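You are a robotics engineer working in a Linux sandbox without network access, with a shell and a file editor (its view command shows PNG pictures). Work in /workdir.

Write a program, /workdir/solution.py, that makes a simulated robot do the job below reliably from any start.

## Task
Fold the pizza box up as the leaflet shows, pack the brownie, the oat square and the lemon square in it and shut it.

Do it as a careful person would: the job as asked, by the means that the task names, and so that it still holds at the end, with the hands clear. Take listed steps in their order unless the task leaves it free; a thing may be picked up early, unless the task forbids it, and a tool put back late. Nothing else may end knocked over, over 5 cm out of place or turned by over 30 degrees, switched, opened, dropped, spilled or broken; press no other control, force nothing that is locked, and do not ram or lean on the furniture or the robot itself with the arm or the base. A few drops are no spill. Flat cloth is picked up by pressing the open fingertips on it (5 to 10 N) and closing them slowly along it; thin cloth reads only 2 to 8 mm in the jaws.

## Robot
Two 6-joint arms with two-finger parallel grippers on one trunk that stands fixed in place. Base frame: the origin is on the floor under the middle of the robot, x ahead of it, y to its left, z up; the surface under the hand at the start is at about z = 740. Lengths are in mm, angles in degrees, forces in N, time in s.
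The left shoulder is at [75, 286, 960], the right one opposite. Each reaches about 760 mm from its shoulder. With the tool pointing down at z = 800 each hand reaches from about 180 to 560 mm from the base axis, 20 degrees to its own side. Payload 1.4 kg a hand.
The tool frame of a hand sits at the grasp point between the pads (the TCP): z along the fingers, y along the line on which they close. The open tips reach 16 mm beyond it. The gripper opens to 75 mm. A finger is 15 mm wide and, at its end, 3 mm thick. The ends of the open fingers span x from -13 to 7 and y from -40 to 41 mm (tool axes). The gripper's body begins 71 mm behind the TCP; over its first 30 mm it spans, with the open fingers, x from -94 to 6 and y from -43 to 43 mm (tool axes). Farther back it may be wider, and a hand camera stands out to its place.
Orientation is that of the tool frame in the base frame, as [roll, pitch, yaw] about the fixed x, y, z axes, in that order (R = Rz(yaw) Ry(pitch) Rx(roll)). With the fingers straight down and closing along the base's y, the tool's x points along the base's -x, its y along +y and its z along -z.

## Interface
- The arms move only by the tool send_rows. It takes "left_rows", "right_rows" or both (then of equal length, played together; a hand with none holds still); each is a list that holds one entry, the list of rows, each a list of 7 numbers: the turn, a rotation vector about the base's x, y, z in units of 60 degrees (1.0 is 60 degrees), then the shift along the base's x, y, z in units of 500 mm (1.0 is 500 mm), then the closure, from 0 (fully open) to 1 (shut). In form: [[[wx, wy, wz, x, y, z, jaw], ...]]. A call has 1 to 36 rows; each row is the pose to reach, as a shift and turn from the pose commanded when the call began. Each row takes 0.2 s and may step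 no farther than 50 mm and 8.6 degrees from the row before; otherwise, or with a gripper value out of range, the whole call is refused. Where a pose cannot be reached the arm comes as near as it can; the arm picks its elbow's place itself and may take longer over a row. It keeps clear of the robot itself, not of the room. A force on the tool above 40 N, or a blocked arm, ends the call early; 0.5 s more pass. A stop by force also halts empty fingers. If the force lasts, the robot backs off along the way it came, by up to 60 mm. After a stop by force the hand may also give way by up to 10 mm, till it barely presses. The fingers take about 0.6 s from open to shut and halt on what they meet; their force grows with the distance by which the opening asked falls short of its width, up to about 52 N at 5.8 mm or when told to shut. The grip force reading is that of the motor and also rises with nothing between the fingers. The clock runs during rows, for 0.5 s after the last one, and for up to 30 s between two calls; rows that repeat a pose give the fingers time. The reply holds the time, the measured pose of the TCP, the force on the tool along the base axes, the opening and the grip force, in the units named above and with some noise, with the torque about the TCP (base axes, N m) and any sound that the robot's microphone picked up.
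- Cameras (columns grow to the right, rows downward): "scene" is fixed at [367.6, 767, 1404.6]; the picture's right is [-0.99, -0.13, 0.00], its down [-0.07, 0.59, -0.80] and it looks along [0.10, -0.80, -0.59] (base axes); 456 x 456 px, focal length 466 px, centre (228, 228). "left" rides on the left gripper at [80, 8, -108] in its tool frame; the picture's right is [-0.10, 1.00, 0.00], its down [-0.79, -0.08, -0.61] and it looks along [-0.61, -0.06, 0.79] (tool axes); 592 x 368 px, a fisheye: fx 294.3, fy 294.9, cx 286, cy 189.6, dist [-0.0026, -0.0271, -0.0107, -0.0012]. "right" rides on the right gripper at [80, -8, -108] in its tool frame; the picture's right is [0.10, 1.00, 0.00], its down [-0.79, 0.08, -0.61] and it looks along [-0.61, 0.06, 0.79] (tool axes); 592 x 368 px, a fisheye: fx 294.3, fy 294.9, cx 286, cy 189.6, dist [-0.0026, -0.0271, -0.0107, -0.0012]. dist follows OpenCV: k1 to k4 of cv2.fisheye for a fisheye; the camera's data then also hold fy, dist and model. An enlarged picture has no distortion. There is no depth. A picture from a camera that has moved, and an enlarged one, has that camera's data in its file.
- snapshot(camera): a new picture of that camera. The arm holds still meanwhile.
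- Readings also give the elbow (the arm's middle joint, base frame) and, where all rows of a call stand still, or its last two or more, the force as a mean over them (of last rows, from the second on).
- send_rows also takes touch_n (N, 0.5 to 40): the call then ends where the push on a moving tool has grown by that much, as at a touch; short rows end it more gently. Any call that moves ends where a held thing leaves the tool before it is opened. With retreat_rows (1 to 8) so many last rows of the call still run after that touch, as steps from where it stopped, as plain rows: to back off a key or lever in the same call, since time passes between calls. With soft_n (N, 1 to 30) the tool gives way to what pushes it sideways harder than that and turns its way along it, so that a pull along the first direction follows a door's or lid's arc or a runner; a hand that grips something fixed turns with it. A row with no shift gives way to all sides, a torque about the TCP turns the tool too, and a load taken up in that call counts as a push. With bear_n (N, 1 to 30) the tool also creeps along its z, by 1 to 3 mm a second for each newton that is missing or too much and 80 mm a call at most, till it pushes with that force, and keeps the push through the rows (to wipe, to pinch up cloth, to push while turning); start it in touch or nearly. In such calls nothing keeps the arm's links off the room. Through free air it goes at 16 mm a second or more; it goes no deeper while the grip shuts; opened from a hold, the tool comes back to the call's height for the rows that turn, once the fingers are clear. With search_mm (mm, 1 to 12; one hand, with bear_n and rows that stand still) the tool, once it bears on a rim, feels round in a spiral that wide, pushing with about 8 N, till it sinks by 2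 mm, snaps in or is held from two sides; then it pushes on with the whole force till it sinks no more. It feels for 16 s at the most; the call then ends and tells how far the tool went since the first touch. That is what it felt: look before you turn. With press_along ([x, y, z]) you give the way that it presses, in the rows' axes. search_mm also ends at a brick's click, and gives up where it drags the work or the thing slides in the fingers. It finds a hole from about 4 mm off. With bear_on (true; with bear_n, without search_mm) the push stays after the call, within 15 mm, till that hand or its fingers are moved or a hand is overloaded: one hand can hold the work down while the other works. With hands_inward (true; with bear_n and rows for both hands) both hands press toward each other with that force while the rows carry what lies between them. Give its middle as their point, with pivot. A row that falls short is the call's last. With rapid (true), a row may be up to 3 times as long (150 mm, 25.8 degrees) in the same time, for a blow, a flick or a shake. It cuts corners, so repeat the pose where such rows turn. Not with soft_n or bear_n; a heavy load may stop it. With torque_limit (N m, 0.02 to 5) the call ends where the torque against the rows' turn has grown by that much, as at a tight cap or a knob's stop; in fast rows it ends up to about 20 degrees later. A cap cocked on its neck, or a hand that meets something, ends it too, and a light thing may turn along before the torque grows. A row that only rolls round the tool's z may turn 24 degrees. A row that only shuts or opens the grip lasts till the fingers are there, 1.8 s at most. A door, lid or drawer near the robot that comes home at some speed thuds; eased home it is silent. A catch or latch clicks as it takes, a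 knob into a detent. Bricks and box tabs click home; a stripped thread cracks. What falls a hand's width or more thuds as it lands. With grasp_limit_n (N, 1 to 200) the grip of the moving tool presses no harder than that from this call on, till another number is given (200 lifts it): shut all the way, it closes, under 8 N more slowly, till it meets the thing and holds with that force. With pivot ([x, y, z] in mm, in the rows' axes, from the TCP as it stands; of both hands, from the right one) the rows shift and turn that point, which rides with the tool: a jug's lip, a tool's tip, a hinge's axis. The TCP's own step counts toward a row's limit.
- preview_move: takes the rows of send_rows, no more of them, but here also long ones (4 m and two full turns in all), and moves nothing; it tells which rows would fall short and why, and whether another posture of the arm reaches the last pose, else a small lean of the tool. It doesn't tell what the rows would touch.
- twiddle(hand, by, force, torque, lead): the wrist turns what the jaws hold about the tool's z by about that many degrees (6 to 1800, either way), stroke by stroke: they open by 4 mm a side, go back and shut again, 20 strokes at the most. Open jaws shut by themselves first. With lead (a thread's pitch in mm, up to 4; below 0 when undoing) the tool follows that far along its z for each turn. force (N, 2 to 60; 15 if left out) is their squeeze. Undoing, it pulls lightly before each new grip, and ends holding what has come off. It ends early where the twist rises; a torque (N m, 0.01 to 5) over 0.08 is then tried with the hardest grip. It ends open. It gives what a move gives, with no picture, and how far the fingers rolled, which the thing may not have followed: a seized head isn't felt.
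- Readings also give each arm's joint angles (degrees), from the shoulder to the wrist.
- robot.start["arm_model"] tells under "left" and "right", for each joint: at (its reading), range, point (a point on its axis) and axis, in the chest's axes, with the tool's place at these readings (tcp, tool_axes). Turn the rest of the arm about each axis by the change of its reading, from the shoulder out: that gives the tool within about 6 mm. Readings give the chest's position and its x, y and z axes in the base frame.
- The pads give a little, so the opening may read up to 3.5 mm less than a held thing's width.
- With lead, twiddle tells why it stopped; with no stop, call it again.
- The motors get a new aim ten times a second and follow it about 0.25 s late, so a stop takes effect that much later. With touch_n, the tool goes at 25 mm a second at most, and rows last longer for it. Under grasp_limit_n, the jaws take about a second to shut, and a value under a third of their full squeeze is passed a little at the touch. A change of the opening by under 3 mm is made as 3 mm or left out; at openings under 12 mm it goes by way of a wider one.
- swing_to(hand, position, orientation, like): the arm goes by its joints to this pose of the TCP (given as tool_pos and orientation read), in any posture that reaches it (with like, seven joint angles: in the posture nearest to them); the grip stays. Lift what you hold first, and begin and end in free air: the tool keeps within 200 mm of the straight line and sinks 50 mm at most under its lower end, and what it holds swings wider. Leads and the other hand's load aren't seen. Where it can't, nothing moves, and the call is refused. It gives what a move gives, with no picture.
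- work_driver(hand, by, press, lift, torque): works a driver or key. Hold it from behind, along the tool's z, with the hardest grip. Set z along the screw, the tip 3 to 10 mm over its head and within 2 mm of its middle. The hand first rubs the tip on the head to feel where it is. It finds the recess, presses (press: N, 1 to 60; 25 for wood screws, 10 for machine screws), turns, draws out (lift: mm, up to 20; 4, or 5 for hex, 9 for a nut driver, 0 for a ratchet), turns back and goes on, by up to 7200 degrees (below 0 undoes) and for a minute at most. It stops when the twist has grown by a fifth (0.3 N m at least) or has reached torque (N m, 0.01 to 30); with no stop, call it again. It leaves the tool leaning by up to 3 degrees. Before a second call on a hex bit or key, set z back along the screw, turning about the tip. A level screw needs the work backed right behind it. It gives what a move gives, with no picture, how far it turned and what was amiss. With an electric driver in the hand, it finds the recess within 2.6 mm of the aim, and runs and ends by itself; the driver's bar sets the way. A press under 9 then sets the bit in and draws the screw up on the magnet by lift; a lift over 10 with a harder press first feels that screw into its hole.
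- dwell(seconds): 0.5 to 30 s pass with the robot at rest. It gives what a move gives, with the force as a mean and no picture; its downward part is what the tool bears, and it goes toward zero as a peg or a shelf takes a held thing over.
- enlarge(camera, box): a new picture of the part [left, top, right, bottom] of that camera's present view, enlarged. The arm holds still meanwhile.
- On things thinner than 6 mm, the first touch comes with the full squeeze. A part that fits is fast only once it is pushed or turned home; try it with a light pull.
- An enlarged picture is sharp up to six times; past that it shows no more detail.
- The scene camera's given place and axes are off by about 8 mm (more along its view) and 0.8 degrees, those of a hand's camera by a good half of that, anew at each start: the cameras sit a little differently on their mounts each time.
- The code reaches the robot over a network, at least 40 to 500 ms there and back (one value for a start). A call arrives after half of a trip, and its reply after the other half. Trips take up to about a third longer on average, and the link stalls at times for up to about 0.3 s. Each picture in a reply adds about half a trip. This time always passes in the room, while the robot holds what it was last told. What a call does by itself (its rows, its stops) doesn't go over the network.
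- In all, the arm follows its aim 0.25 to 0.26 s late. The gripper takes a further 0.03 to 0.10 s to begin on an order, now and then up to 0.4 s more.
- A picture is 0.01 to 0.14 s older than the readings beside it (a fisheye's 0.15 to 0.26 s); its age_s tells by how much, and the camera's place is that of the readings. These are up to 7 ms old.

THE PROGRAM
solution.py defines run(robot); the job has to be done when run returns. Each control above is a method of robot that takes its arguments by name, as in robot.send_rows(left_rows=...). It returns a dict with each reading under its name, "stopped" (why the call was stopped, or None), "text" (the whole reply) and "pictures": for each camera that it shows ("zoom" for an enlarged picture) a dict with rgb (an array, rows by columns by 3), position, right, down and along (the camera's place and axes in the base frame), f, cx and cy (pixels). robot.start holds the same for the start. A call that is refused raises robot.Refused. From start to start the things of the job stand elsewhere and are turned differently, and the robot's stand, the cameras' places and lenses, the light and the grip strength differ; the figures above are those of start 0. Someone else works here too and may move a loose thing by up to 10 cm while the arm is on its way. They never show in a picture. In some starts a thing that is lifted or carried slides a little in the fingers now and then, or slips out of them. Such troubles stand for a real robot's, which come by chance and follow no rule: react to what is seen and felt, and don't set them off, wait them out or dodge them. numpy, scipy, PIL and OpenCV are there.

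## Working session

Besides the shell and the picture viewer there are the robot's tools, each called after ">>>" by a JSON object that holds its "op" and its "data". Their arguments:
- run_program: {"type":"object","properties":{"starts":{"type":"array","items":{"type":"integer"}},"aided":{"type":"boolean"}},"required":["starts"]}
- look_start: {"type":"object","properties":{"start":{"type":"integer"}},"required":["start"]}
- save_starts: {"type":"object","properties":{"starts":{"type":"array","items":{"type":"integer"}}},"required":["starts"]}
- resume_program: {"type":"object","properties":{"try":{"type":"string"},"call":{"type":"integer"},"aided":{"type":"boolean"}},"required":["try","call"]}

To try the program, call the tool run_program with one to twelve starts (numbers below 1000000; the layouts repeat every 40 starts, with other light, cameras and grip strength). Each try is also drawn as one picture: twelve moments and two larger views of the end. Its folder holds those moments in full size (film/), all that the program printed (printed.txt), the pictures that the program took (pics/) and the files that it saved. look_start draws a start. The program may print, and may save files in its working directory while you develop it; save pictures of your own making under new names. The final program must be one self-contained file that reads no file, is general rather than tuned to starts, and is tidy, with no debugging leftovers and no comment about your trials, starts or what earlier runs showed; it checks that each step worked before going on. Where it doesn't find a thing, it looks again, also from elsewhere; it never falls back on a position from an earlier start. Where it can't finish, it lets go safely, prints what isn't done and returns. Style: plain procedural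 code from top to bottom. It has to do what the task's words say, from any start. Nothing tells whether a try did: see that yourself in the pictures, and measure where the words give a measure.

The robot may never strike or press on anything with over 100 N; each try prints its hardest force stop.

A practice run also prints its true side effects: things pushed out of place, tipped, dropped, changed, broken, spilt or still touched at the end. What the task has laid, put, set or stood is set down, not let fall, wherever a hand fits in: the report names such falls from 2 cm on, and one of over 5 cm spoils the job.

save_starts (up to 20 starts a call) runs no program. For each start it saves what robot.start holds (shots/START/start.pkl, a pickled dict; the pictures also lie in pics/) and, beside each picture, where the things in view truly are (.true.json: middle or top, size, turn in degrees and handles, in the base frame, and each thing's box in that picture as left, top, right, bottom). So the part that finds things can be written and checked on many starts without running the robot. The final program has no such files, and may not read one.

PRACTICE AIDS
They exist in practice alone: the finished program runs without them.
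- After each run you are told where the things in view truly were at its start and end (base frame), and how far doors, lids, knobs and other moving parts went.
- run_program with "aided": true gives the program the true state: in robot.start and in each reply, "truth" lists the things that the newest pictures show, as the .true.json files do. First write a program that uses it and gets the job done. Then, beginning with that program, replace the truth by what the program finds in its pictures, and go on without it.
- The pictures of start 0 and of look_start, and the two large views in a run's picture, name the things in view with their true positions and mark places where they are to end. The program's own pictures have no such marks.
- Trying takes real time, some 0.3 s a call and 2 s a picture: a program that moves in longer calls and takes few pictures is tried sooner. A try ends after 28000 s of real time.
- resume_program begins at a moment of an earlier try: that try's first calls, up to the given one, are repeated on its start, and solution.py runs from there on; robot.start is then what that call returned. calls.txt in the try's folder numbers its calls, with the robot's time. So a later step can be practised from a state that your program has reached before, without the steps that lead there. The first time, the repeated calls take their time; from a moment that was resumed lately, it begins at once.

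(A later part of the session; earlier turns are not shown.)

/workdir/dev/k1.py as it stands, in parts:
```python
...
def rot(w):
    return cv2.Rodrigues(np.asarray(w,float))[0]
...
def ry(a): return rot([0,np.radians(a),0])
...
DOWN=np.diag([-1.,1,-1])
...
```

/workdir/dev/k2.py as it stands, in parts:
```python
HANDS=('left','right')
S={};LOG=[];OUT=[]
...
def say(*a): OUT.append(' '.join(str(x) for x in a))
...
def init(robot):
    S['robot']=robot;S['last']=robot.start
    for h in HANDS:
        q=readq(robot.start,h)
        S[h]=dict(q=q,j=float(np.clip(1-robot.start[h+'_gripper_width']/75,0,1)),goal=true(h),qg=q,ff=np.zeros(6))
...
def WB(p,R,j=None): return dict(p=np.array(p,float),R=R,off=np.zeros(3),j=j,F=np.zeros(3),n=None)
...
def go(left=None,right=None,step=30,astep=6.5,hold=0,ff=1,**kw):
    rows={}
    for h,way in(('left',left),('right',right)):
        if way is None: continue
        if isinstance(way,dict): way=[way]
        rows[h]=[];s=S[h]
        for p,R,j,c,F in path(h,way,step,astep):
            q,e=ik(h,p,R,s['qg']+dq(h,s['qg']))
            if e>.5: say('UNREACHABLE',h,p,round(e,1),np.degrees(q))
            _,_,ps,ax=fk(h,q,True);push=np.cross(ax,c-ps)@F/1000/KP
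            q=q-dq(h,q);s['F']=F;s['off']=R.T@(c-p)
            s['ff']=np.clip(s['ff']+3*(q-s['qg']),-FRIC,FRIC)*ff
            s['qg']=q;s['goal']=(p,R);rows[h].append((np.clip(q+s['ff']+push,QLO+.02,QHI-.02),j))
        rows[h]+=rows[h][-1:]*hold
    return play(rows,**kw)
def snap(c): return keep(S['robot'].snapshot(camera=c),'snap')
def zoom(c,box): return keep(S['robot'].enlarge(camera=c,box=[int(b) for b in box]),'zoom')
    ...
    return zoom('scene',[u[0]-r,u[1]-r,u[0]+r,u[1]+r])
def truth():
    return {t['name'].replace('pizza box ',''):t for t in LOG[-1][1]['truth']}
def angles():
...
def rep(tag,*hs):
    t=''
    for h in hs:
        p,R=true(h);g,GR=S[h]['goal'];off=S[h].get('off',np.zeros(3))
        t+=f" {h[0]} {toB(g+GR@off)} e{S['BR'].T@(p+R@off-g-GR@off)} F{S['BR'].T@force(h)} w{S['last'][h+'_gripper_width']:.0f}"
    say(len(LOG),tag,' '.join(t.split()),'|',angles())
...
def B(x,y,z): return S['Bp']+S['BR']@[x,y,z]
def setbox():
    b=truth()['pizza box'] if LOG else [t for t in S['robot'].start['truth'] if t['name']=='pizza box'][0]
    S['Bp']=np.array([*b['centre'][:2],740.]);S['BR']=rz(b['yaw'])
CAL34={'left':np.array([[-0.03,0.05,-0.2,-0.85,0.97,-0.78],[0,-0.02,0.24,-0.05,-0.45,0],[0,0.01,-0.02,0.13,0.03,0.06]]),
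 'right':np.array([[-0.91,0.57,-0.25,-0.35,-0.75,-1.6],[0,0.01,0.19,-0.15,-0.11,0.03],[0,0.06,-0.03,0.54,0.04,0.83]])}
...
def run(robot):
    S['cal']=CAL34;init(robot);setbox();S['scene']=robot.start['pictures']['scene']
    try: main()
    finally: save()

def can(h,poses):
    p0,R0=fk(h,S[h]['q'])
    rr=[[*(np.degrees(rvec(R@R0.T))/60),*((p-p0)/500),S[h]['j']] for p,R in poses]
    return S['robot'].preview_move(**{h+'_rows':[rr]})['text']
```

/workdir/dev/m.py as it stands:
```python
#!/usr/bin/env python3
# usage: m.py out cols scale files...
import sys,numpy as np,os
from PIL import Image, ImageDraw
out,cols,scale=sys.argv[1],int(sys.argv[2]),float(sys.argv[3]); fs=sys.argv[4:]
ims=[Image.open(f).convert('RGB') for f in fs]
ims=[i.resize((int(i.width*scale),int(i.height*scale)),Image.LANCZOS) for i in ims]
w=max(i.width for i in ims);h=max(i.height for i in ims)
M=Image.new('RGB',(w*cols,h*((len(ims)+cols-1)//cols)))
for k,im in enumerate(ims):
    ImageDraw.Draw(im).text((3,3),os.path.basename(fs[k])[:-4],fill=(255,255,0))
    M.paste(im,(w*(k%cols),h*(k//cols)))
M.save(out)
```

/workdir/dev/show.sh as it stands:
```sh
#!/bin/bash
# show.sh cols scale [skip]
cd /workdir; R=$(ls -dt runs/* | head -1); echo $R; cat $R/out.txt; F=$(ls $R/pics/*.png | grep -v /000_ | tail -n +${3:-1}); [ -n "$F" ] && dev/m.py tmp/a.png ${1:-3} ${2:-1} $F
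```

```bash
cd /workdir; dev/show.sh 3 0.7
```

```text
runs/015_start34
2 above l [-71. 0. 10.] e[-0.6 -1.8 -1.8] F[0.2 0.1 0.4] w57 | [347.0, 99.0, 741.0] -90.0 t0 
3 press l [-71. 0. 3.] e[-2.8 -2.1 -0.8] F[ 0.8 -0. -15.7] w57 | [347.0, 99.0, 741.0] -90.0 t0 
4 squeeze l [-71. 0. 3.] e[-7.4 -2.4 -2.2] F[ 2.1 -0.4 -16.7] w47 | [347.0, 101.0, 741.0] -90.0 t0 
5 tilt l [-71. 0. 3.] e[ 3.1 0. -7.7] F[ -0. -0.1 -12.9] w11 | [349.0, 105.0, 742.0] -90.0 t0 ls=2
6 tilt l [-71. 0. 3.] e[ 3.2 0.9 -17.6] F[ 2.2 0.6 -8.8] w0 | [350.0, 109.0, 741.0] -90.0 t0 ls=2
7 open l [-71. 0. 3.] e[-12.4 0.3 -1.9] F[ 2.7 -0.3 -13.4] w56 | [350.0, 109.0, 741.0] -90.0 t0 ls=2
8 back l [-71. 0. 3.] e[-18. 0.4 -1.9] F[ 3.3 -0.2 -15. ] w57 | [350.0, 109.0, 742.0] -90.0 t0 ls=2
10 squeeze l [-71. 0. 3.] e[-16.9 0.3 -1.8] F[ 3.3 -0.4 -14.6] w44 | [350.0, 110.0, 741.0] -89.0 t0 ls=2
11 tilt l [-71. 0. 3.] e[-14.4 0.4 -1.2] F[ 2.6 -0.2 -12.2] w44 | [350.0, 110.0, 741.0] -89.0 t0 ls=28
12 tilt l [-71. 0. 3.] e[-11.4 0.4 -1.5] F[ 4.5 0.3 -10.9] w43 | [350.0, 109.0, 741.0] -89.0 t0 ls=50
13 open l [-71. 0. 3.] e[-11.7 0.7 -1.6] F[ 1.6 -0.9 -15.3] w56 | [350.0, 109.0, 741.0] -89.0 t0 ls=20
14 back l [-71. 0. 3.] e[-17.8 0.4 -1.6] F[ 3.1 -0.2 -14.2] w57 | [350.0, 109.0, 742.0] -89.0 t0 ls=18
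16 squeeze l [-71. 0. 3.] e[-16.1 0.3 -1.4] F[ 3. -0.5 -14. ] w43 | [351.0, 110.0, 742.0] -89.0 t0 ls=18
17 tilt l [-71. 0. 3.] e[-14.1 0.6 -1.4] F[ 2.6 -0.5 -13. ] w42 | [351.0, 110.0, 741.0] -89.0 t0 ls=45
18 tilt l [-71. 0. 3.] e[-10.9 0.1 -1. ] F[ 3.4 -0.1 -13.1] w40 | [351.0, 110.0, 741.0] -89.0 t0 ls=68
19 open l [-71. 0. 3.] e[-10.4 0.6 -1.7] F[ 1.6 -0.7 -14.8] w49 | [351.0, 109.0, 741.0] -89.0 t0 ls=32
20 back l [-71. 0. 3.] e[-16.2 0.5 -2. ] F[ 2.8 -0.3 -14.3] w50 | [351.0, 109.0, 741.0] -89.0 t0 ls=31
22 squeeze l [-71. 0. 3.] e[-15.8 0.7 -1.3] F[ 3.1 -0.5 -14.7] w39 | [351.0, 110.0, 741.0] -89.0 t0 ls=32
23 tilt l [-71. 0. 3.] e[-12.4 0.9 -1.2] F[ 2.2 -0.5 -13.9] w38 | [351.0, 110.0, 741.0] -89.0 t0 ls=59
24 tilt l [-71. 0. 3.] e[-8.5 1.1 -1.5] F[ 3.5 0.2 -12.2] w35 | [351.0, 109.0, 741.0] -89.0 t0 ls=84
25 open l [-71. 0. 3.] e[-8.9 1.6 -1.8] F[ 1.1 -0.8 -15.6] w49 | [351.0, 109.0, 741.0] -89.0 t0 ls=40
26 back l [-71. 0. 3.] e[-15.1 1.2 -1.8] F[ 2.4 -0.2 -13. ] w50 | [351.0, 109.0, 741.0] -89.0 t0 ls=40
28 squeeze l [-71. 0. 3.] e[-7.5 1.5 -1.4] F[ 1.7 -0.3 -13.8] w23 | [351.0, 109.0, 741.0] -89.0 t0 ls=58
29 tilt l [-71. 0. 3.] e[-7.2 1.7 -3.6] F[ 1.9 0.4 -10.5] w13 | [351.0, 109.0, 741.0] -89.0 t0 ls=96
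30 tilt l [-71. 0. 3.] e[-1.6 2.1 -4.1] F[ 4.1 2.1 -8.8] w17 | [352.0, 103.0, 741.0] -89.0 t0 fw=1 ls=110
31 open l [-71. 0. 3.] e[-2.6 2.3 -1.9] F[ 0.5 -0.1 -15. ] w49 | [351.0, 102.0, 741.0] -90.0 t0 fw=1 ls=57
32 back l [-71. 0. 3.] e[-9.5 2.1 -1.9] F[ 1.4 -0.1 -12.4] w50 | [351.0, 102.0, 741.0] -90.0 t0 fw=1 ls=57
34 open l [-71. 0. 3.] e[-7.7 2.4 -1.9] F[ 1.4 -0.7 -17.1] w19 | [351.0, 103.0, 741.0] -90.0 t0 fw=1 ls=69
35 off l [-71. 0. 70.] e[-2.4 1.1 -0. ] F[0.4 0.2 2.4] w19 | [347.0, 94.0, 742.0] -88.0 t0 ls=57
```

```bash
cd /workdir
cat > dev/k3.py <<'E'
def flapframe(o,u):
    u=np.array([*u,0.]);return np.array([*o,1.5]),u,np.cross([0,0,1.],u)
def FP(fr,a,z,phi,w,j,P,side=1,pitch=0,at=1,n=None,Fu=0):
    """fingertip `at` (1 anchor, -1 outer) at (a,z) in flap frame; side=+1: anchor is tool +y finger"""
    o,u,t=fr;zt=np.array([0,0,-1.]);y=u*side;R=np.array([np.cross(y,zt),y,zt]).T
    R=rot(t*np.radians(phi))@R@ry(pitch)
    return dict(p=B(*(o+a*u+[0,0,z])),R=S['BR']@R,off=np.array([0,at*side*(w/2+1),14.]),j=j,F=S['BR']@(np.array([0,0,-P])+Fu*u),n=n)
def width(h): return S['last'][h+'_gripper_width']
def fold3(h,fr,L,side,pitch=0,name=None,pic=None):
    K=dict(side=side,pitch=pitch);a=66-L;P=20;p0=-3.5
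    go(**{h:[FP(fr,a,60,p0,75,0,0,**K),FP(fr,a,9,p0,75,0,0,**K)]})
    go(**{h:[FP(fr,a,1.5,p0,75,0,0,n=2,**K),FP(fr,a,1.5,p0,75,0,P,**K)]});rep('press',h)
    for k in range(3):
        go(**{h:FP(fr,a,1.5,p0,66,1,P,**K)},hold=5,grasp_limit_n=11);rep('squeeze',h)
        a1=width(h)-L
        wf=lambda p:a1*np.cos(np.radians(p))+np.sqrt(L*L-(a1*np.sin(np.radians(p)))**2)
        go(**{h:[FP(fr,a,1.5,p,wf(p),1,P,**K) for p in(0,4,8,12,17,22,27,32,37,42)]});rep('tilt',h)
        ok=width(h)>wf(42)-8
        go(**{h:[FP(fr,a,1.5,42,75,0,P,n=3,**K),FP(fr,a,1.5,p0,75,0,P,**K)]});rep('back',h)
        if ok: break
    go(**{h:FP(fr,a,1.5,p0,62,1,P,**K)},hold=5,grasp_limit_n=14);rep('squeeze',h)
    go(**{h:[FP(fr,a,1.5,p,w,1,P+4,**K) for p,w in((10,57),(20,52),(30,44))]});rep('tilt',h)
    go(**{h:FP(fr,a,1.5,40,30,1,P+6,**K)},hold=2,grasp_limit_n=20);rep('tilt',h)
    go(**{h:FP(fr,a,1.5,48,18,1,P+6,**K)},hold=2);rep('tilt',h)
    go(**{h:[FP(fr,a,1.5,40,75,0,P,n=4,**K),FP(fr,a,1.5,20,75,0,P,**K),FP(fr,a,1.5,20,75,0,0,**K),FP(fr,a,12,20,75,0,0,**K)]});rep('back',h)
    if pic: pic()
def flat3(h,fr,L,side,pitch=0,pic=None):
    K=dict(side=side,pitch=pitch);a=L;r=L-12
    go(**{h:[FP(fr,a,10,22,75,0,0,**K),FP(fr,a,1.5,22,75,0,0,n=2,**K),FP(fr,a,1.5,22,75,0,20,**K)]});rep('press',h)
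    for ths in((80,90,100,110,120),(128,136,144),(152,160,168)):
        way=[]
        for th in ths:
            c,s=np.cos(np.radians(th)),np.sin(np.radians(th));tip=np.array([-r*c-1.5*s,r*s-1.5*c])
            d=tip-[a,1.5];w=min(75,np.hypot(*d)-1);phi=np.degrees(np.arctan2(d[1],-d[0]))
            way.append(FP(fr,a,1.5,phi,w,1-w/75,22,**K) if th<135 else FP(fr,*tip,phi,w,1-w/75,26,at=-1,**K))
        go(**{h:way},grasp_limit_n=30);rep(f'fold {th} {phi:.0f} {w:.0f}',h)
    if pic: pic()
    go(**{h:[FP(fr,a,1.5,25,40,1-40/75,15,**K),FP(fr,a,1.5,25,70,1-70/75,15,n=4,**K),FP(fr,a,1.5,25,70,None,0,**K),FP(fr,a,60,20,70,None,0,**K)]});rep('off',h)
E
cat dev/k1.py dev/k2.py dev/k3.py > solution.py; cat >> solution.py <<'E'
def main():
    go(left=WB([330,200,900],DOWN,0),right=WB([330,-300,950],DOWN,0))
    pic=lambda:zoom('left',[160,60,440,260])
    for sx in(-1,1):
        setbox();fr=flapframe((76.5*sx,0),(-sx,0))
        fold3('left',fr,45.4,sx,pic=pic);setbox()
        flat3('left',fr,45.4,sx,pic=pic)
E
```

```text
(no output)
```

>>> {"op": "run_program", "data": {"starts": [34], "aided": true}}

```text
start 34: the program crashed; ended at 44 s after 20 calls; force stops 1, the hardest at 40 N; side effects: bake box is still touched; picture: runs/016_start34/film.png
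truly, at the start (base frame, mm): pizza box middle [347.0, 99.0, 741.0], turned -90.0 degrees; brownie middle [446.0, -125.0, 761.0], turned 171.0 degrees; pizza box inside top [348.0, 99.0, 743.0], turned -90.0 degrees; oat square middle [426.0, -213.0, 761.0], turned 161.0 degrees; lemon square middle [407.0, -301.0, 761.0], turned 170.0 degrees; pizza box right front ear middle [239.0, -1.0, 741.0], turned to -0.0 degrees (shut 90.0, open 0.0); pizza box front wall middle [241.0, 99.0, 741.0], turned to -0.0 degrees (shut 90.0, open 0.0); pizza box wall top middle [215.0, 99.0, 741.0], turned to -0.0 degrees (shut 90.0, open 0.0); pizza box right side middle [347.0, -2.0, 741.0], turned to 0.0 degrees (shut 90.0, open 0.0); pizza box inner wall middle [188.0, 99.0, 741.0], turned to -0.0 degrees (shut 90.0, open 0.0); pizza box left front ear middle [239.0, 199.0, 741.0], turned to -0.0 degrees (shut 90.0, open 0.0); pizza box left side middle [347.0, 199.0, 741.0], turned to 0.0 degrees (shut 90.0, open 0.0); pizza box right back ear middle [451.0, -1.0, 741.0], turned to 0.0 degrees (shut 90.0, open 0.0); pizza box back wall middle [452.0, 99.0, 741.0], turned to -0.0 degrees (shut 90.0, open 0.0); serving board middle [426.0, -213.0, 746.0], turned 167.0 degrees; pizza box left back ear middle [451.0, 199.0, 741.0], turned to 0.0 degrees (shut 90.0, open 0.0)
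truly, at the end (base frame, mm): pizza box middle [353.0, 80.0, 741.0], turned -87.0 degrees; brownie middle [446.0, -125.0, 761.0], turned 171.0 degrees; pizza box inside top [355.0, 80.0, 743.0], turned -87.0 degrees; oat square middle [426.0, -213.0, 761.0], turned 161.0 degrees; lemon square middle [407.0, -301.0, 761.0], turned 170.0 degrees; pizza box left side middle [348.0, 172.0, 759.0], turned to 47.0 degrees (shut 90.0, open 0.0); pizza box left front ear middle [241.0, 167.0, 759.0], turned to 0.0 degrees (shut 90.0, open 0.0); pizza box left back ear middle [453.0, 177.0, 759.0], turned to 0.2 degrees (shut 90.0, open 0.0); pizza box front wall middle [248.0, 75.0, 742.0], turned to 0.9 degrees (shut 90.0, open 0.0); pizza box back wall middle [458.0, 85.0, 742.0], turned to 0.5 degrees (shut 90.0, open 0.0); pizza box wall top middle [221.0, 73.0, 742.0], turned to -0.0 degrees (shut 90.0, open 0.0); pizza box inner wall middle [195.0, 72.0, 743.0], turned to -0.0 degrees (shut 90.0, open 0.0); pizza box right side middle [358.0, -20.0, 742.0], turned to 0.0 degrees (shut 90.0, open 0.0); carbon cartridge middle [389.0, 345.0, 790.0], turned -90.0 degrees; pizza box right back ear middle [463.0, -15.0, 742.0], turned to 0.2 degrees (shut 90.0, open 0.0); pizza box right front ear middle [251.0, -25.0, 742.0], turned to -0.0 degrees (shut 90.0, open 0.0)
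truly, parts that move: pizza box right front ear turns from 90 (shut) to 0 (open) degrees: -0 at the start, -0 to 0.1 on the way, -0 at the end; pizza box front wall turns from 90 (shut) to 0 (open) degrees: -0 at the start, -0 to 0.9 on the way, 0.9 at the end; pizza box wall top turns from 90 (shut) to 0 (open) degrees: -0 at the start, -0 to -0 on the way, -0 at the end; pizza box right side turns from 90 (shut) to 0 (open) degrees: 0 at the start, 0 to 0 on the way, 0 at the end; pizza box inner wall turns from 90 (shut) to 0 (open) degrees: -0 at the start, -0 to -0 on the way, -0 at the end; pizza box left front ear turns from 90 (shut) to 0 (open) degrees: -0 at the start, -0 to -0 on the way, 0 at the end; pizza box left side turns from 90 (shut) to 0 (open) degrees: 0 at the start, 0 to 92.4 on the way, 47 at the end; pizza box right back ear turns from 90 (shut) to 0 (open) degrees: 0 at the start, 0 to 0.3 on the way, 0.2 at the end
Traceback (most recent call last):
  File "solution.py", line 148, in run
    try: main()
         ~~~~^^
  File "solution.py", line 199, in main
    flat3('left',fr,45.4,sx,pic=pic)
    ~~~~~^^^^^^^^^^^^^^^^^^^^^^^^^^^
  File "solution.py", line 190, in flat3
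    go(**{h:way},grasp_limit_n=30);rep(f'fold {th} {phi:.0f} {w:.0f}',h)
    ~~^^^^^^^^^^^^^^^^^^^^^^^^^^^^
  File "solution.py", line 114, in go
    return play(rows,**kw)
  File "solution.py", line 98, in play
    if 'out of reach' in r['text'] or r['stopped']: raise RuntimeError('fell short')
                                                    ^^^^^^^^^^^^^^^^^^^^^^^^^^^^^^^^
RuntimeError: fell short
```

```bash
cd /workdir; dev/show.sh 4 0.7
```

```text
runs/016_start34
3 press l [-55.9 0. 3. ] e[-2.9 -2.7 -2.6] F[ -0.1 0.4 -15.1] w74 | [347.0, 99.0, 741.0] -90.0 t0 
4 squeeze l [-55.9 0. 3. ] e[-4.4 -3.2 -2.7] F[ 1.2 -0.1 -18.5] w67 | [347.0, 101.0, 741.0] -90.0 t0 
5 tilt l [-55.9 0. 3. ] e[ 10.5 -0.8 -11.2] F[ -0.5 0.8 -17. ] w29 | [348.0, 103.0, 741.0] -90.0 t0 ls=9
6 back l [-55.9 0. 3. ] e[-7.6 -1.3 -2.3] F[ 0.5 0.2 -15.3] w75 | [348.0, 103.0, 741.0] -90.0 t0 ls=9
7 squeeze l [-55.9 0. 3. ] e[-7.7 -1.9 -2.4] F[ 1.5 -0.2 -18. ] w66 | [348.0, 105.0, 741.0] -90.0 t0 ls=9
8 tilt l [-55.9 0. 3. ] e[-3.1 -1.1 -6.5] F[ 1.5 0. -16.9] w42 | [350.0, 91.0, 741.0] -90.0 t0 ls=52
9 back l [-55.9 0. 3. ] e[-15.4 -0.9 -2. ] F[ 2.2 -0. -16.9] w75 | [350.0, 91.0, 742.0] -90.0 t0 ls=23
10 squeeze l [-55.9 0. 3. ] e[-8.2 -0.6 -1.5] F[ 1.6 -0.2 -17.8] w47 | [351.0, 94.0, 742.0] -89.0 t0 ls=23
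11 tilt l [-55.9 0. 3. ] e[-8.3 -1. -4.2] F[ 3.2 0.3 -15.3] w40 | [351.0, 94.0, 741.0] -89.0 t0 ls=70
12 back l [-55.9 0. 3. ] e[-17.3 -0.4 -2.2] F[ 2.7 -0.1 -17.8] w75 | [351.0, 94.0, 741.0] -89.0 t0 ls=30
13 squeeze l [-55.9 0. 3. ] e[-10.8 -0.5 -2.2] F[ 2.2 -0.4 -18.6] w48 | [352.0, 95.0, 741.0] -88.0 t0 ls=30
14 tilt l [-55.9 0. 3. ] e[-9.9 -0.4 -3.6] F[ 2.3 -0.2 -20. ] w38 | [352.0, 95.0, 741.0] -88.0 t0 ls=64
15 tilt l [-55.9 0. 3. ] e[-13.4 -0.5 -0.2] F[ 4.4 0.3 -20.6] w38 | [352.0, 95.0, 741.0] -88.0 t0 ls=75
16 tilt l [-55.9 0. 3. ] e[-12.3 -0.5 6.6] F[ 2.8 -0.7 -25.2] w30 | [352.0, 95.0, 741.0] -88.0 t0 ls=92
17 back l [-55.9 0. 13.5] e[-4.5 -0.5 -0.8] F[1.1 0.5 4. ] w75 | [351.0, 94.0, 741.0] -88.0 t0 ls=52
19 press l [-31.1 0. 3. ] e[-3. -2. -1.9] F[ 0.1 -0.6 -21.3] w75 | [352.0, 88.0, 741.0] -87.0 t0 ls=43
!! stopped in row 4 (left hand): the force on the tool passed its limit at 40 N (the readings are from after the stop); the commanded pose is now the measured one
!!! ['stops so far: 1, the hardest at 40 N', 'stopped in row 4 (left hand): the force on the tool passed its limit at 40 N (the readings are from after the stop); the commanded pose is now the measured one']
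```

```bash
cd /workdir; cat shots/*/pics/*.true.json | grep -o '"name": "pizza[^"]*"' | sort | uniq -c; python3 - <<'E'
import pickle
L=pickle.load(open('runs/006_start34/log.pkl','rb'))
print({t['name'] for _,r,_ in L for t in r['truth'] if 'pizza' in t['name']})
E
cat > dev/k3.py <<'E'
def flapframe(o,u):
    u=np.array([*u,0.]);return np.array([*o,1.5]),u,np.cross([0,0,1.],u)
def FP(fr,a,z,phi,w,j,P,side=1,pitch=0,at=1,n=None,Fu=0):
    """fingertip `at` (1 anchor, -1 outer) at (a,z) in flap frame; side=+1: anchor is tool +y finger"""
    o,u,t=fr;zt=np.array([0,0,-1.]);y=u*side;R=np.array([np.cross(y,zt),y,zt]).T
    R=rot(t*np.radians(phi))@R@ry(pitch)
    return dict(p=B(*(o+a*u+[0,0,z])),R=S['BR']@R,off=np.array([0,at*side*(w/2+1),14.]),j=j,F=S['BR']@(np.array([0,0,-P])+Fu*u),n=n)
def width(h): return S['last'][h+'_gripper_width']
def J(w): return float(np.clip(1-w/75,0,1))
def fold3(h,fr,L,side,pitch=0,name=None,pic=None):
    K=dict(side=side,pitch=pitch);a=9;P=19;p0=-5.5;w0=L+18
    go(**{h:[FP(fr,a,60,p0,w0,J(w0),0,**K),FP(fr,a,12,p0,w0,J(w0),0,**K)]})
    go(**{h:[FP(fr,a,1.5,p0,w0,None,0,n=2,**K),FP(fr,a,1.5,p0,w0,None,P,**K)]});rep('press',h)
    for k in range(6):
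        th=truth()[name]['now'];wg=L*np.cos(np.radians(th))
        go(**{h:FP(fr,a,1.5,p0,wg+3,1,P,**K)},hold=5,grasp_limit_n=9 if th<36 else 16);rep('squeeze',h)
        w=width(h)
        if w<L*.6: break
        top=30 if th<4 else 48
        go(**{h:FP(fr,a,1.5,top,w,1,P,**K)},astep=5);rep('tilt',h)
        go(**{h:[FP(fr,a,1.5,top,w0-6,J(w0-6),P,n=2,**K),FP(fr,a,1.5,p0,w0-6,None,P,**K)]});rep('back',h)
    a=4
    go(**{h:FP(fr,a,1.5,5,4,1,P,**K)},hold=2,grasp_limit_n=40);rep('fork',h)
    go(**{h:FP(fr,a,1.5,55,4,1,P,**K)},hold=1);rep('tilt',h)
    if pic: pic()
    go(**{h:[FP(fr,a,1.5,10,4,1,P,**K),FP(fr,a,1.5,8,40,J(40),P,n=3,**K),FP(fr,a,1.5,8,40,None,0,**K),FP(fr,20,10,8,75,0,0,n=3,**K)]});rep('back',h)
def flat3(h,fr,L,side,pitch=0,pic=None):
    K=dict(side=side,pitch=pitch);a=L;r=L-10
    go(**{h:[FP(fr,a,10,8,75,0,0,**K),FP(fr,a,1.5,8,75,0,0,n=2,**K),FP(fr,a,1.5,20,75,0,20,**K)]});rep('press',h)
    for ths in((80,90,100,110,120),(128,136,144),(152,160,168)):
        way=[]
        for th in ths:
            c,s=np.cos(np.radians(th)),np.sin(np.radians(th));tip=np.array([-r*c-1.5*s,r*s-1.5*c])
            d=tip-[a,1.5];w=min(75,np.hypot(*d)-1);phi=np.degrees(np.arctan2(d[1],-d[0]))
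            way.append(FP(fr,a,1.5,phi,w,J(w),22,Fu=min(7,(th-80)/5),**K) if th<135 else FP(fr,*tip,phi,w,J(w),24,Fu=7,at=-1,**K))
        go(**{h:way},grasp_limit_n=30);rep(f'fold {th} {phi:.0f} {w:.0f}',h)
    if pic: pic()
    go(**{h:[FP(fr,a,1.5,25,40,J(40),15,**K),FP(fr,a,1.5,25,70,J(70),15,n=4,**K),FP(fr,a,1.5,25,70,None,0,**K),FP(fr,a,60,20,70,None,0,**K)]});rep('off',h)
E
cat dev/k1.py dev/k2.py dev/k3.py > solution.py; cat >> solution.py <<'E'
def main():
    go(left=WB([330,200,900],DOWN,0),right=WB([330,-300,950],DOWN,0))
    pic=lambda:zoom('left',[160,60,440,260])
    for sx in(-1,1):
        setbox();fr=flapframe((76.5*sx,0),(-sx,0));snap('left')
        fold3('left',fr,45.4,sx,pic=pic,name='left side' if sx<0 else 'right side');setbox()
        flat3('left',fr,45.4,sx,pic=pic)
E
python3 - <<'E'
s=open('/workdir/dev/k2.py').read()
s=s.replace("""def truth():
    return {t['name'].replace('pizza box ',''):t for t in LOG[-1][1]['truth']}""","""def truth():
    T=S.setdefault('T',{});T.update({t['name'].replace('pizza box ',''):t for t in LOG[-1][1]['truth']});return T""")
s=s.replace("    try: main()\n","    try: main()\n    except Exception as e:\n        import traceback;say(traceback.format_exc()[-500:])\n")
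open('/workdir/dev/k2.py','w').write(s)
t=open('/workdir/solution.py').read();m=t[t.index('def main'):]
open('/workdir/solution.py','w').write(open('/workdir/dev/k1.py').read()+s+open('/workdir/dev/k3.py').read()+m)
E
```

```text
    111 "name": "pizza box back wall"
    120 "name": "pizza box front wall"
    105 "name": "pizza box inner wall"
    120 "name": "pizza box inside"
     81 "name": "pizza box left back ear"
    117 "name": "pizza box left front ear"
      3 "name": "pizza box left lid wing"
    120 "name": "pizza box left side"
     12 "name": "pizza box lid"
     84 "name": "pizza box right back ear"
    111 "name": "pizza box right front ear"
     12 "name": "pizza box right lid wing"
    120 "name": "pizza box right side"
    114 "name": "pizza box wall top"
    120 "name": "pizza box"
{'pizza box front wall', 'pizza box left lid wing', 'pizza box right side', 'pizza box wall top', 'pizza box lid', 'pizza box right lid wing', 'pizza box inner wall', 'pizza box back wall', 'pizza box left front ear', 'pizza box', 'pizza box right back ear', 'pizza box left back ear', 'pizza box right front ear', 'pizza box inside', 'pizza box left side', 'pizza box lid flap'}
```

>>> {"op": "run_program", "data": {"starts": [34], "aided": true}}

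```text
start 34: the program ran to its end; ended at 63 s after 27 calls; force stops 1, the hardest at 43 N; side effects: bake box left side is still touched; picture: runs/017_start34/film.png
truly, at the start (base frame, mm): pizza box middle [347.0, 99.0, 741.0], turned -90.0 degrees; brownie middle [446.0, -125.0, 761.0], turned 171.0 degrees; pizza box inside top [348.0, 99.0, 743.0], turned -90.0 degrees; oat square middle [426.0, -213.0, 761.0], turned 161.0 degrees; lemon square middle [407.0, -301.0, 761.0], turned 170.0 degrees; pizza box right front ear middle [239.0, -1.0, 741.0], turned to -0.0 degrees (shut 90.0, open 0.0); pizza box front wall middle [241.0, 99.0, 741.0], turned to -0.0 degrees (shut 90.0, open 0.0); pizza box wall top middle [215.0, 99.0, 741.0], turned to -0.0 degrees (shut 90.0, open 0.0); pizza box right side middle [347.0, -2.0, 741.0], turned to 0.0 degrees (shut 90.0, open 0.0); pizza box inner wall middle [188.0, 99.0, 741.0], turned to -0.0 degrees (shut 90.0, open 0.0); pizza box left front ear middle [239.0, 199.0, 741.0], turned to -0.0 degrees (shut 90.0, open 0.0); pizza box left side middle [347.0, 199.0, 741.0], turned to 0.0 degrees (shut 90.0, open 0.0); pizza box right back ear middle [451.0, -1.0, 741.0], turned to 0.0 degrees (shut 90.0, open 0.0); pizza box back wall middle [452.0, 99.0, 741.0], turned to -0.0 degrees (shut 90.0, open 0.0); serving board middle [426.0, -213.0, 746.0], turned 167.0 degrees; pizza box left back ear middle [451.0, 199.0, 741.0], turned to 0.0 degrees (shut 90.0, open 0.0)
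truly, at the end (base frame, mm): pizza box middle [357.0, 78.0, 741.0], turned -89.0 degrees; brownie middle [446.0, -125.0, 761.0], turned 171.0 degrees; pizza box inside top [359.0, 78.0, 743.0], turned -89.0 degrees; oat square middle [426.0, -213.0, 761.0], turned 161.0 degrees; lemon square middle [407.0, -301.0, 761.0], turned 170.0 degrees; pizza box left side middle [356.0, 137.0, 758.0], turned to 136.0 degrees (shut 90.0, open 0.0); pizza box left front ear middle [249.0, 137.0, 760.0], turned to -5.2 degrees (shut 90.0, open 0.0); pizza box left back ear middle [461.0, 141.0, 759.0], turned to -5.0 degrees (shut 90.0, open 0.0); pizza box front wall middle [252.0, 76.0, 742.0], turned to 0.2 degrees (shut 90.0, open 0.0); pizza box back wall middle [462.0, 80.0, 742.0], turned to 0.4 degrees (shut 90.0, open 0.0); pizza box wall top middle [225.0, 75.0, 742.0], turned to -0.1 degrees (shut 90.0, open 0.0); pizza box right side middle [359.0, -22.0, 742.0], turned to 0.2 degrees (shut 90.0, open 0.0); pizza box inner wall middle [199.0, 75.0, 742.0], turned to -0.0 degrees (shut 90.0, open 0.0); pizza box right front ear middle [252.0, -24.0, 742.0], turned to 0.1 degrees (shut 90.0, open 0.0); pizza box right back ear middle [464.0, -20.0, 742.0], turned to 0.3 degrees (shut 90.0, open 0.0); pizza box lid middle [562.0, 82.0, 742.0], turned to -0.5 degrees (shut 90.0, open 0.0)
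truly, parts that move: pizza box right front ear turns from 90 (shut) to 0 (open) degrees: -0 at the start, -0 to 0.1 on the way, 0.1 at the end; pizza box front wall turns from 90 (shut) to 0 (open) degrees: -0 at the start, -0 to 0.2 on the way, 0.2 at the end; pizza box wall top turns from 90 (shut) to 0 (open) degrees: -0 at the start, -0.1 to -0 on the way, -0.1 at the end; pizza box right side turns from 90 (shut) to 0 (open) degrees: 0 at the start, 0 to 0.2 on the way, 0.2 at the end; pizza box inner wall turns from 90 (shut) to 0 (open) degrees: -0 at the start, -0 to -0 on the way, -0 at the end; pizza box left front ear turns from 90 (shut) to 0 (open) degrees: -0 at the start, -14 to -0 on the way, -5.2 at the end; pizza box left side turns from 90 (shut) to 0 (open) degrees: 0 at the start, 0 to 140.1 on the way, 136 at the end; pizza box right back ear turns from 90 (shut) to 0 (open) degrees: 0 at the start, 0 to 0.3 on the way, 0.3 at the end
```

```bash
cd /workdir; dev/show.sh 3 0.7
```

```text
runs/017_start34
4 press l [-67.5 0. 3. ] e[-3.6 -3. -0.7] F[ 0.5 0.4 -16.2] w62 | [347.0, 99.0, 741.0] -90.0 t0 
5 squeeze l [-67.5 0. 3. ] e[-10.4 -3.1 -2.6] F[ 2.4 -0.4 -18.7] w49 | [347.0, 101.0, 741.0] -90.0 t0 
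6 tilt l [-67.5 0. 3. ] e[-4.8 -3. -2.3] F[ 1.3 0.2 -16. ] w46 | [347.0, 101.0, 741.0] -90.0 t0 ls=36
7 back l [-67.5 0. 3. ] e[-12.9 -2.5 -2.3] F[ 1.7 0.2 -15.4] w57 | [347.0, 101.0, 741.0] -90.0 t0 ls=13
8 squeeze l [-67.5 0. 3. ] e[-11.7 -2.7 -2.1] F[ 2.3 -0.1 -17.3] w46 | [347.0, 103.0, 741.0] -90.0 t0 ls=13
9 tilt l [-67.5 0. 3. ] e[-5.8 -3.2 -3.5] F[ 3.3 0.7 -14.1] w42 | [347.0, 102.0, 741.0] -90.0 t0 ls=66
10 back l [-67.5 0. 3. ] e[-15.2 -2.4 -1.9] F[ 2.3 0. -16.9] w57 | [347.0, 102.0, 742.0] -90.0 t0 ls=27
11 squeeze l [-67.5 0. 3. ] e[-12.5 -2.7 -2.2] F[ 2.3 -0.3 -17.6] w40 | [347.0, 103.0, 741.0] -90.0 t0 ls=27
12 tilt l [-67.5 0. 3. ] e[-5.8 -2.6 -2.8] F[ 2.8 0.4 -15.3] w37 | [347.0, 103.0, 741.0] -90.0 t0 ls=82
13 back l [-67.5 0. 3. ] e[-15. -2.1 -2.3] F[ 2.1 0.1 -15.6] w57 | [347.0, 103.0, 741.0] -90.0 t0 ls=39
14 squeeze l [-67.5 0. 3. ] e[-9.9 -2.3 -1.9] F[ 1.9 -0.3 -17.6] w30 | [348.0, 103.0, 741.0] -90.0 t0 ls=47
15 tilt l [-67.5 0. 3. ] e[-1.9 -2.7 -7.3] F[ 4.2 2.2 -11.5] w18 | [348.0, 103.0, 741.0] -89.0 t0 ls=113
16 back l [-67.5 0. 3. ] e[-13.7 -2. -2.4] F[ 1.9 0.1 -15.7] w57 | [347.0, 102.0, 741.0] -90.0 t0 ls=58
17 squeeze l [-67.5 0. 3. ] e[-13.9 -2.2 -2.2] F[ 2.7 -0.6 -18.9] w31 | [347.0, 102.0, 741.0] -90.0 t0 ls=58
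18 tilt l [-67.5 0. 3. ] e[ 8.9 -0.1 -8.3] F[ 2. 2.8 -12.2] w14 | [351.0, 93.0, 741.0] -88.0 t0 ls=114
19 back l [-67.5 0. 3. ] e[-5.1 -0. -1.8] F[ 0. 0.8 -11.4] w57 | [350.0, 93.0, 741.0] -89.0 t0 ls=62
20 squeeze l [-67.5 0. 3. ] e[-4.8 -0.7 -2.2] F[ 1.2 -0.4 -18. ] w21 | [349.0, 97.0, 741.0] -90.0 t0 ls=62
21 fork l [-72.5 0. 3. ] e[ 0.4 -0.2 -2.3] F[ -0.2 -0.3 -18.2] w2 | [350.0, 97.0, 741.0] -89.0 t0 ls=93
22 tilt l [-72.5 0. 3. ] e[18.6 2.3 -3.8] F[ 0.8 3.9 -13.6] w4 | [355.0, 83.0, 741.0] -87.0 t0 ls=132
24 back l [-56.5 0. 11.5] e[ 1.7 -1.6 -0.3] F[-1. 0.6 3.2] w75 | [352.0, 81.0, 741.0] -89.0 t0 ls=69
25 press l [-31.1 -0. 3. ] e[ 3.4 -3.2 -1.7] F[ -0.5 0.1 -20. ] w74 | [352.0, 81.0, 741.0] -89.0 t0 ls=70
26 fold 120 46 41 l [-31.1 -0. 3. ] e[ 5.6 -3.1 -3.5] F[ 7.1 1. -19.9] w39 | [353.0, 81.0, 741.0] -89.0 t0 ls=124
UNREACHABLE left [351.4 114.5 766.4] 6.5 [ 42.4  72.3  55.7  88.  122.6  54.6]
UNREACHABLE left [351.5 111.7 763.9] 20.9 [ 42.8  74.7  52.   88.  123.   55.7]
UNREACHABLE left [351.5 110.  762. ] 25.6 [ 43.   75.8  50.4  88.  123.   56. ]
!! stopped in row 3 (left hand): the force on the tool passed its limit at 43 N (the readings are from after the stop); the commanded pose is now the measured one
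!!! ['stops so far: 1, the hardest at 43 N', 'stopped in row 3 (left hand): the force on the tool passed its limit at 43 N (the readings are from after the stop); the commanded pose is now the measured one']
.4,sx,pic=pic)
    ~~~~~^^^^^^^^^^^^^^^^^^^^^^^^^^^
  File "solution.py", line 192, in flat3
    go(**{h:way},grasp_limit_n=30);rep(f'fold {th} {phi:.0f} {w:.0f}',h)
    ~~^^^^^^^^^^^^^^^^^^^^^^^^^^^^
  File "solution.py", line 114, in go
    return play(rows,**kw)
  File "solution.py", line 98, in play
    if 'out of reach' in r['text'] or r['stopped']: raise RuntimeError('fell short')
                                                    ^^^^^^^^^^^^^^^^^^^^^^^^^^^^^^^^
RuntimeError: fell short
```

```bash
cd /workdir; tail -5 runs/017_start34/calls.txt | cut -c1-200; python3 - <<'E'
s=open('/workdir/dev/k2.py').read()
s=s.replace("""    S['cal']=CAL34;init(robot);setbox();S['scene']=robot.start['pictures']['scene']
""","""    S['cal']=CAL34
    if RESUME:
        L=pickle.load(open(f'/workdir/runs/{RESUME[0]}/log.pkl','rb'))[:RESUME[1]]
        S.update(pickle.load(open(f'/workdir/runs/{RESUME[0]}/state.pkl','rb')));S['robot']=robot;S['T']={}
        for t,r,st in L:
            LOG.append((t,{k:v for k,v in r.items() if k!='pictures'},st));truth()
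            if 'left_tool_pos' in r: S['last']=r
        S.update({h:dict(st[h]) for h in HANDS});setbox()
    else:
        init(robot);setbox();S['scene']=robot.start['pictures']['scene']
""").replace("HANDS=('left','right')","HANDS=('left','right');RESUME=None")
s=s.replace("if e>.5: say('UNREACHABLE',h,p,round(e,1),np.degrees(q))","if e>2: raise RuntimeError(f'UNREACHABLE {h} {p} {e:.1f} {np.degrees(q)}')")
s=s.replace("say(traceback.format_exc()[-500:])","say(traceback.format_exc()[-200:])")
open('/workdir/dev/k2.py','w').write(s)
s=open('/workdir/dev/k3.py').read()
s=s.replace("off=np.array([0,at*side*(w/2+1),14.])","off=np.array([-4*np.sign(pitch),at*side*(w/2+1),14.])")
s=s.replace("if w<L*.6: break","if w<L*.6 or th>50: break")
s=s[:s.index('def flat3')]+'''def flat3(h,fr,L,side,pitch=0,pic=None):
    K=dict(side=side,pitch=pitch);a=L+3;r=L-11
    go(**{h:[FP(fr,a,10,8,75,0,0,**K),FP(fr,a,1.5,8,75,0,0,n=2,**K),FP(fr,a,1.5,20,75,0,20,**K)]});rep('press',h)
    for ths in((80,90,100,110,120),(128,136,144),(152,160,168,175)):
        way=[]
        for th in ths:
            c,s=np.cos(np.radians(th)),np.sin(np.radians(th));tip=np.array([-r*c-1.5*s,r*s-1.5*c])
            d=tip-[a,1.5];w=min(75,np.hypot(*d)-1);phi=min(38,np.degrees(np.arctan2(d[1],-d[0])))
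            if th>130: w=36;phi=min(38-(th-128),np.degrees(np.arcsin(max(0,d[1]-2)/w)))
            way.append(FP(fr,a,1.5,phi,w,J(w),21,Fu=min(7,(th-80)/5),**K) if th<130 else FP(fr,*tip,phi,w,J(w),23,Fu=7*(175-th)/40,at=-1,**K))
        go(**{h:way},grasp_limit_n=30);rep(f'fold {th} {phi:.0f} {w:.0f}',h)
    if pic: pic()
    go(**{h:[FP(fr,a,1.5,10,36,J(36),15,**K),FP(fr,a,1.5,25,70,J(70),15,n=4,**K),FP(fr,a,1.5,25,70,None,0,**K),FP(fr,a,60,20,70,None,0,**K)]});rep('off',h)
'''
open('/workdir/dev/k3.py','w').write(s)
E
cat > dev/mk.sh <<'E'
#!/bin/bash
# mk.sh < main ; builds solution.py from dev files
cd /workdir; cat dev/k1.py dev/k2.py dev/k3.py > solution.py; cat >> solution.py
E
chmod +x dev/mk.sh; dev/mk.sh <<'E'
def main():
    go(left=WB([330,200,900],DOWN,0),right=WB([330,-300,950],DOWN,0))
    pic=lambda:zoom('left',[160,60,440,260])
    for sx in(-1,1):
        setbox();fr=flapframe((76.5*sx,0),(-sx,0));snap('left')
        fold3('left',fr,45.4,sx,pitch=-22,name='left side' if sx<0 else 'right side');setbox()
        flat3('left',fr,45.4,sx,pitch=-22,pic=pic)
    go(left=WB([380,100,920],DOWN,0));snap('left');rep('end')
E
```

```text
23 51.9 s enlarge
24 56.4 s send_rows
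25 59.0 s send_rows
26 61.3 s send_rows
27 62.5 s send_rows
```

>>> {"op": "run_program", "data": {"starts": [34], "aided": true}}

```text
start 34: the program ran to its end; ended at 6 s after 4 calls; force stops 0; side effects: none; picture: runs/018_start34/film.png
truly, at the start (base frame, mm): pizza box middle [347.0, 99.0, 741.0], turned -90.0 degrees; brownie middle [446.0, -125.0, 761.0], turned 171.0 degrees; pizza box inside top [348.0, 99.0, 743.0], turned -90.0 degrees; oat square middle [426.0, -213.0, 761.0], turned 161.0 degrees; lemon square middle [407.0, -301.0, 761.0], turned 170.0 degrees; pizza box right front ear middle [239.0, -1.0, 741.0], turned to -0.0 degrees (shut 90.0, open 0.0); pizza box front wall middle [241.0, 99.0, 741.0], turned to -0.0 degrees (shut 90.0, open 0.0); pizza box wall top middle [215.0, 99.0, 741.0], turned to -0.0 degrees (shut 90.0, open 0.0); pizza box right side middle [347.0, -2.0, 741.0], turned to 0.0 degrees (shut 90.0, open 0.0); pizza box inner wall middle [188.0, 99.0, 741.0], turned to -0.0 degrees (shut 90.0, open 0.0); pizza box left front ear middle [239.0, 199.0, 741.0], turned to -0.0 degrees (shut 90.0, open 0.0); pizza box left side middle [347.0, 199.0, 741.0], turned to 0.0 degrees (shut 90.0, open 0.0); pizza box right back ear middle [451.0, -1.0, 741.0], turned to 0.0 degrees (shut 90.0, open 0.0); pizza box back wall middle [452.0, 99.0, 741.0], turned to -0.0 degrees (shut 90.0, open 0.0); serving board middle [426.0, -213.0, 746.0], turned 167.0 degrees; pizza box left back ear middle [451.0, 199.0, 741.0], turned to 0.0 degrees (shut 90.0, open 0.0)
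truly, at the end (base frame, mm): pizza box middle [347.0, 99.0, 741.0], turned -90.0 degrees; brownie middle [446.0, -125.0, 761.0], turned 171.0 degrees; pizza box inside top [348.0, 99.0, 743.0], turned -90.0 degrees; oat square middle [426.0, -213.0, 761.0], turned 161.0 degrees; lemon square middle [407.0, -301.0, 761.0], turned 170.0 degrees; pizza box left side middle [347.0, 199.0, 741.0], turned to 0.0 degrees (shut 90.0, open 0.0); pizza box left front ear middle [239.0, 199.0, 741.0], turned to -0.0 degrees (shut 90.0, open 0.0); pizza box left back ear middle [451.0, 199.0, 741.0], turned to 0.0 degrees (shut 90.0, open 0.0); pizza box front wall middle [241.0, 99.0, 741.0], turned to -0.0 degrees (shut 90.0, open 0.0); pizza box back wall middle [452.0, 99.0, 741.0], turned to -0.0 degrees (shut 90.0, open 0.0); carbon cartridge middle [389.0, 345.0, 790.0], turned -90.0 degrees; pizza box wall top middle [215.0, 99.0, 741.0], turned to -0.0 degrees (shut 90.0, open 0.0); pizza box inner wall middle [188.0, 99.0, 741.0], turned to -0.0 degrees (shut 90.0, open 0.0); mineral cartridge middle [474.0, 345.0, 790.0], turned -90.0 degrees; pizza box right side middle [347.0, -2.0, 741.0], turned to 0.0 degrees (shut 90.0, open 0.0); pizza box left lid wing middle [555.0, 189.0, 741.0], turned to 0.0 degrees (shut 90.0, open 0.0)
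truly, parts that move: pizza box right front ear turns from 90 (shut) to 0 (open) degrees: -0 at the start, -0 to -0 on the way, -0 at the end; pizza box front wall turns from 90 (shut) to 0 (open) degrees: -0 at the start, -0 to -0 on the way, -0 at the end; pizza box wall top turns from 90 (shut) to 0 (open) degrees: -0 at the start, -0 to -0 on the way, -0 at the end; pizza box right side turns from 90 (shut) to 0 (open) degrees: 0 at the start, 0 to 0 on the way, 0 at the end; pizza box inner wall turns from 90 (shut) to 0 (open) degrees: -0 at the start, -0 to -0 on the way, -0 at the end; pizza box left front ear turns from 90 (shut) to 0 (open) degrees: -0 at the start, -0 to -0 on the way, -0 at the end; pizza box left side turns from 90 (shut) to 0 (open) degrees: 0 at the start, 0 to 0 on the way, 0 at the end; pizza box right back ear turns from 90 (shut) to 0 (open) degrees: 0 at the start, 0 to 0 on the way, 0 at the end
```

```bash
cd /workdir; dev/show.sh 3 0.7 | cut -d' ' -f1,2,7-
```

```text
runs/018_start34
!!! ["left approached as far as the arm can: row 8 (row 8: the arm would meet the robot's body; short by 9.0 mm and 2.0 degrees)"]
play
  of reach' in r['text'] or r['stopped']: raise RuntimeError('fell short')
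                                                ^^^^^^^^^^^^^^^^^^^^^^^^^^^^^^^^
RuntimeError: fell
```

```bash
cd /workdir; dev/m.py tmp/a.png 4 0.9 $(for s in 2 3 6 7 9 13 18 24; do echo shots/$s/pics/000_scene.png; done); python3 - <<'E'
import pickle
for s in (0,1,2,3):
    d=pickle.load(open(f'/workdir/shots/{s}/start.pkl','rb'))
    print([k for k in d if not k.startswith(('left','right'))],d['chest position'],d['left_elbow'],d['left_joint angles'])
print(d['arm_model']['left'])
E
```

```text
['stopped', 'text', 'time', 'chest position', 'chest axes', 'pictures', 'arm_model'] [-0.0, -0.1, 960.0] [121.1, 243.0, 1215.9] [42.7, 13.9, 0.0, 87.0, 78.3, 89.7, 42.4]
['stopped', 'text', 'time', 'chest position', 'chest axes', 'pictures', 'arm_model'] [-0.2, 0.1, 959.9] [148.0, 242.9, 1209.8] [33.0, 18.9, 0.0, 88.8, 71.9, 89.5, 32.7]
['stopped', 'text', 'time', 'chest position', 'chest axes', 'pictures', 'arm_model'] [0.1, 0.0, 959.8] [150.9, 240.1, 1208.9] [33.4, 19.6, 0.0, 87.8, 72.2, 89.4, 33.0]
['stopped', 'text', 'time', 'chest position', 'chest axes', 'pictures', 'arm_model'] [-0.1, 0.2, 960.1] [132.0, 280.0, 1218.1] [15.3, 12.1, 0.0, 89.4, 78.1, 90.4, 15.3]
{'at': [15.27, 12.08, 0.0, 89.42, 78.14, 90.42, 15.31], 'range': [[-148.0, 173.0], [-88.0, 118.0], [0.0, 0.0], [2.0, 175.0], [-88.0, 88.0], [2.0, 178.0], [-118.0, 118.0]], 'point': [[60.0, 300.0, -40.9], [79.3, 294.7, 0.0], [79.3, 294.7, 0.0], [132.6, 280.2, 258.2], [375.7, 213.8, 268.1], [414.3, 203.3, 194.3], [376.5, 213.9, 158.8]], 'axis': [[0.0, 0.0, -1.0], [0.2633, 0.9647, 0.0], [0.0, 0.0, 0.0], [0.2633, 0.9647, 0.0], [0.2633, 0.9647, 0.0], [0.9647, -0.2633, 0.0062], [-0.0079, -0.0055, 1.0]], 'slides': [False, False, False, False, False, False, False], 'tcp': [333.5, 214.6, 27.5], 'tool_axes': [[-1.0, -0.0008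, -0.008], [-0.0008, 1.0, 0.0055], [0.0079, 0.0055, -1.0]]}
```

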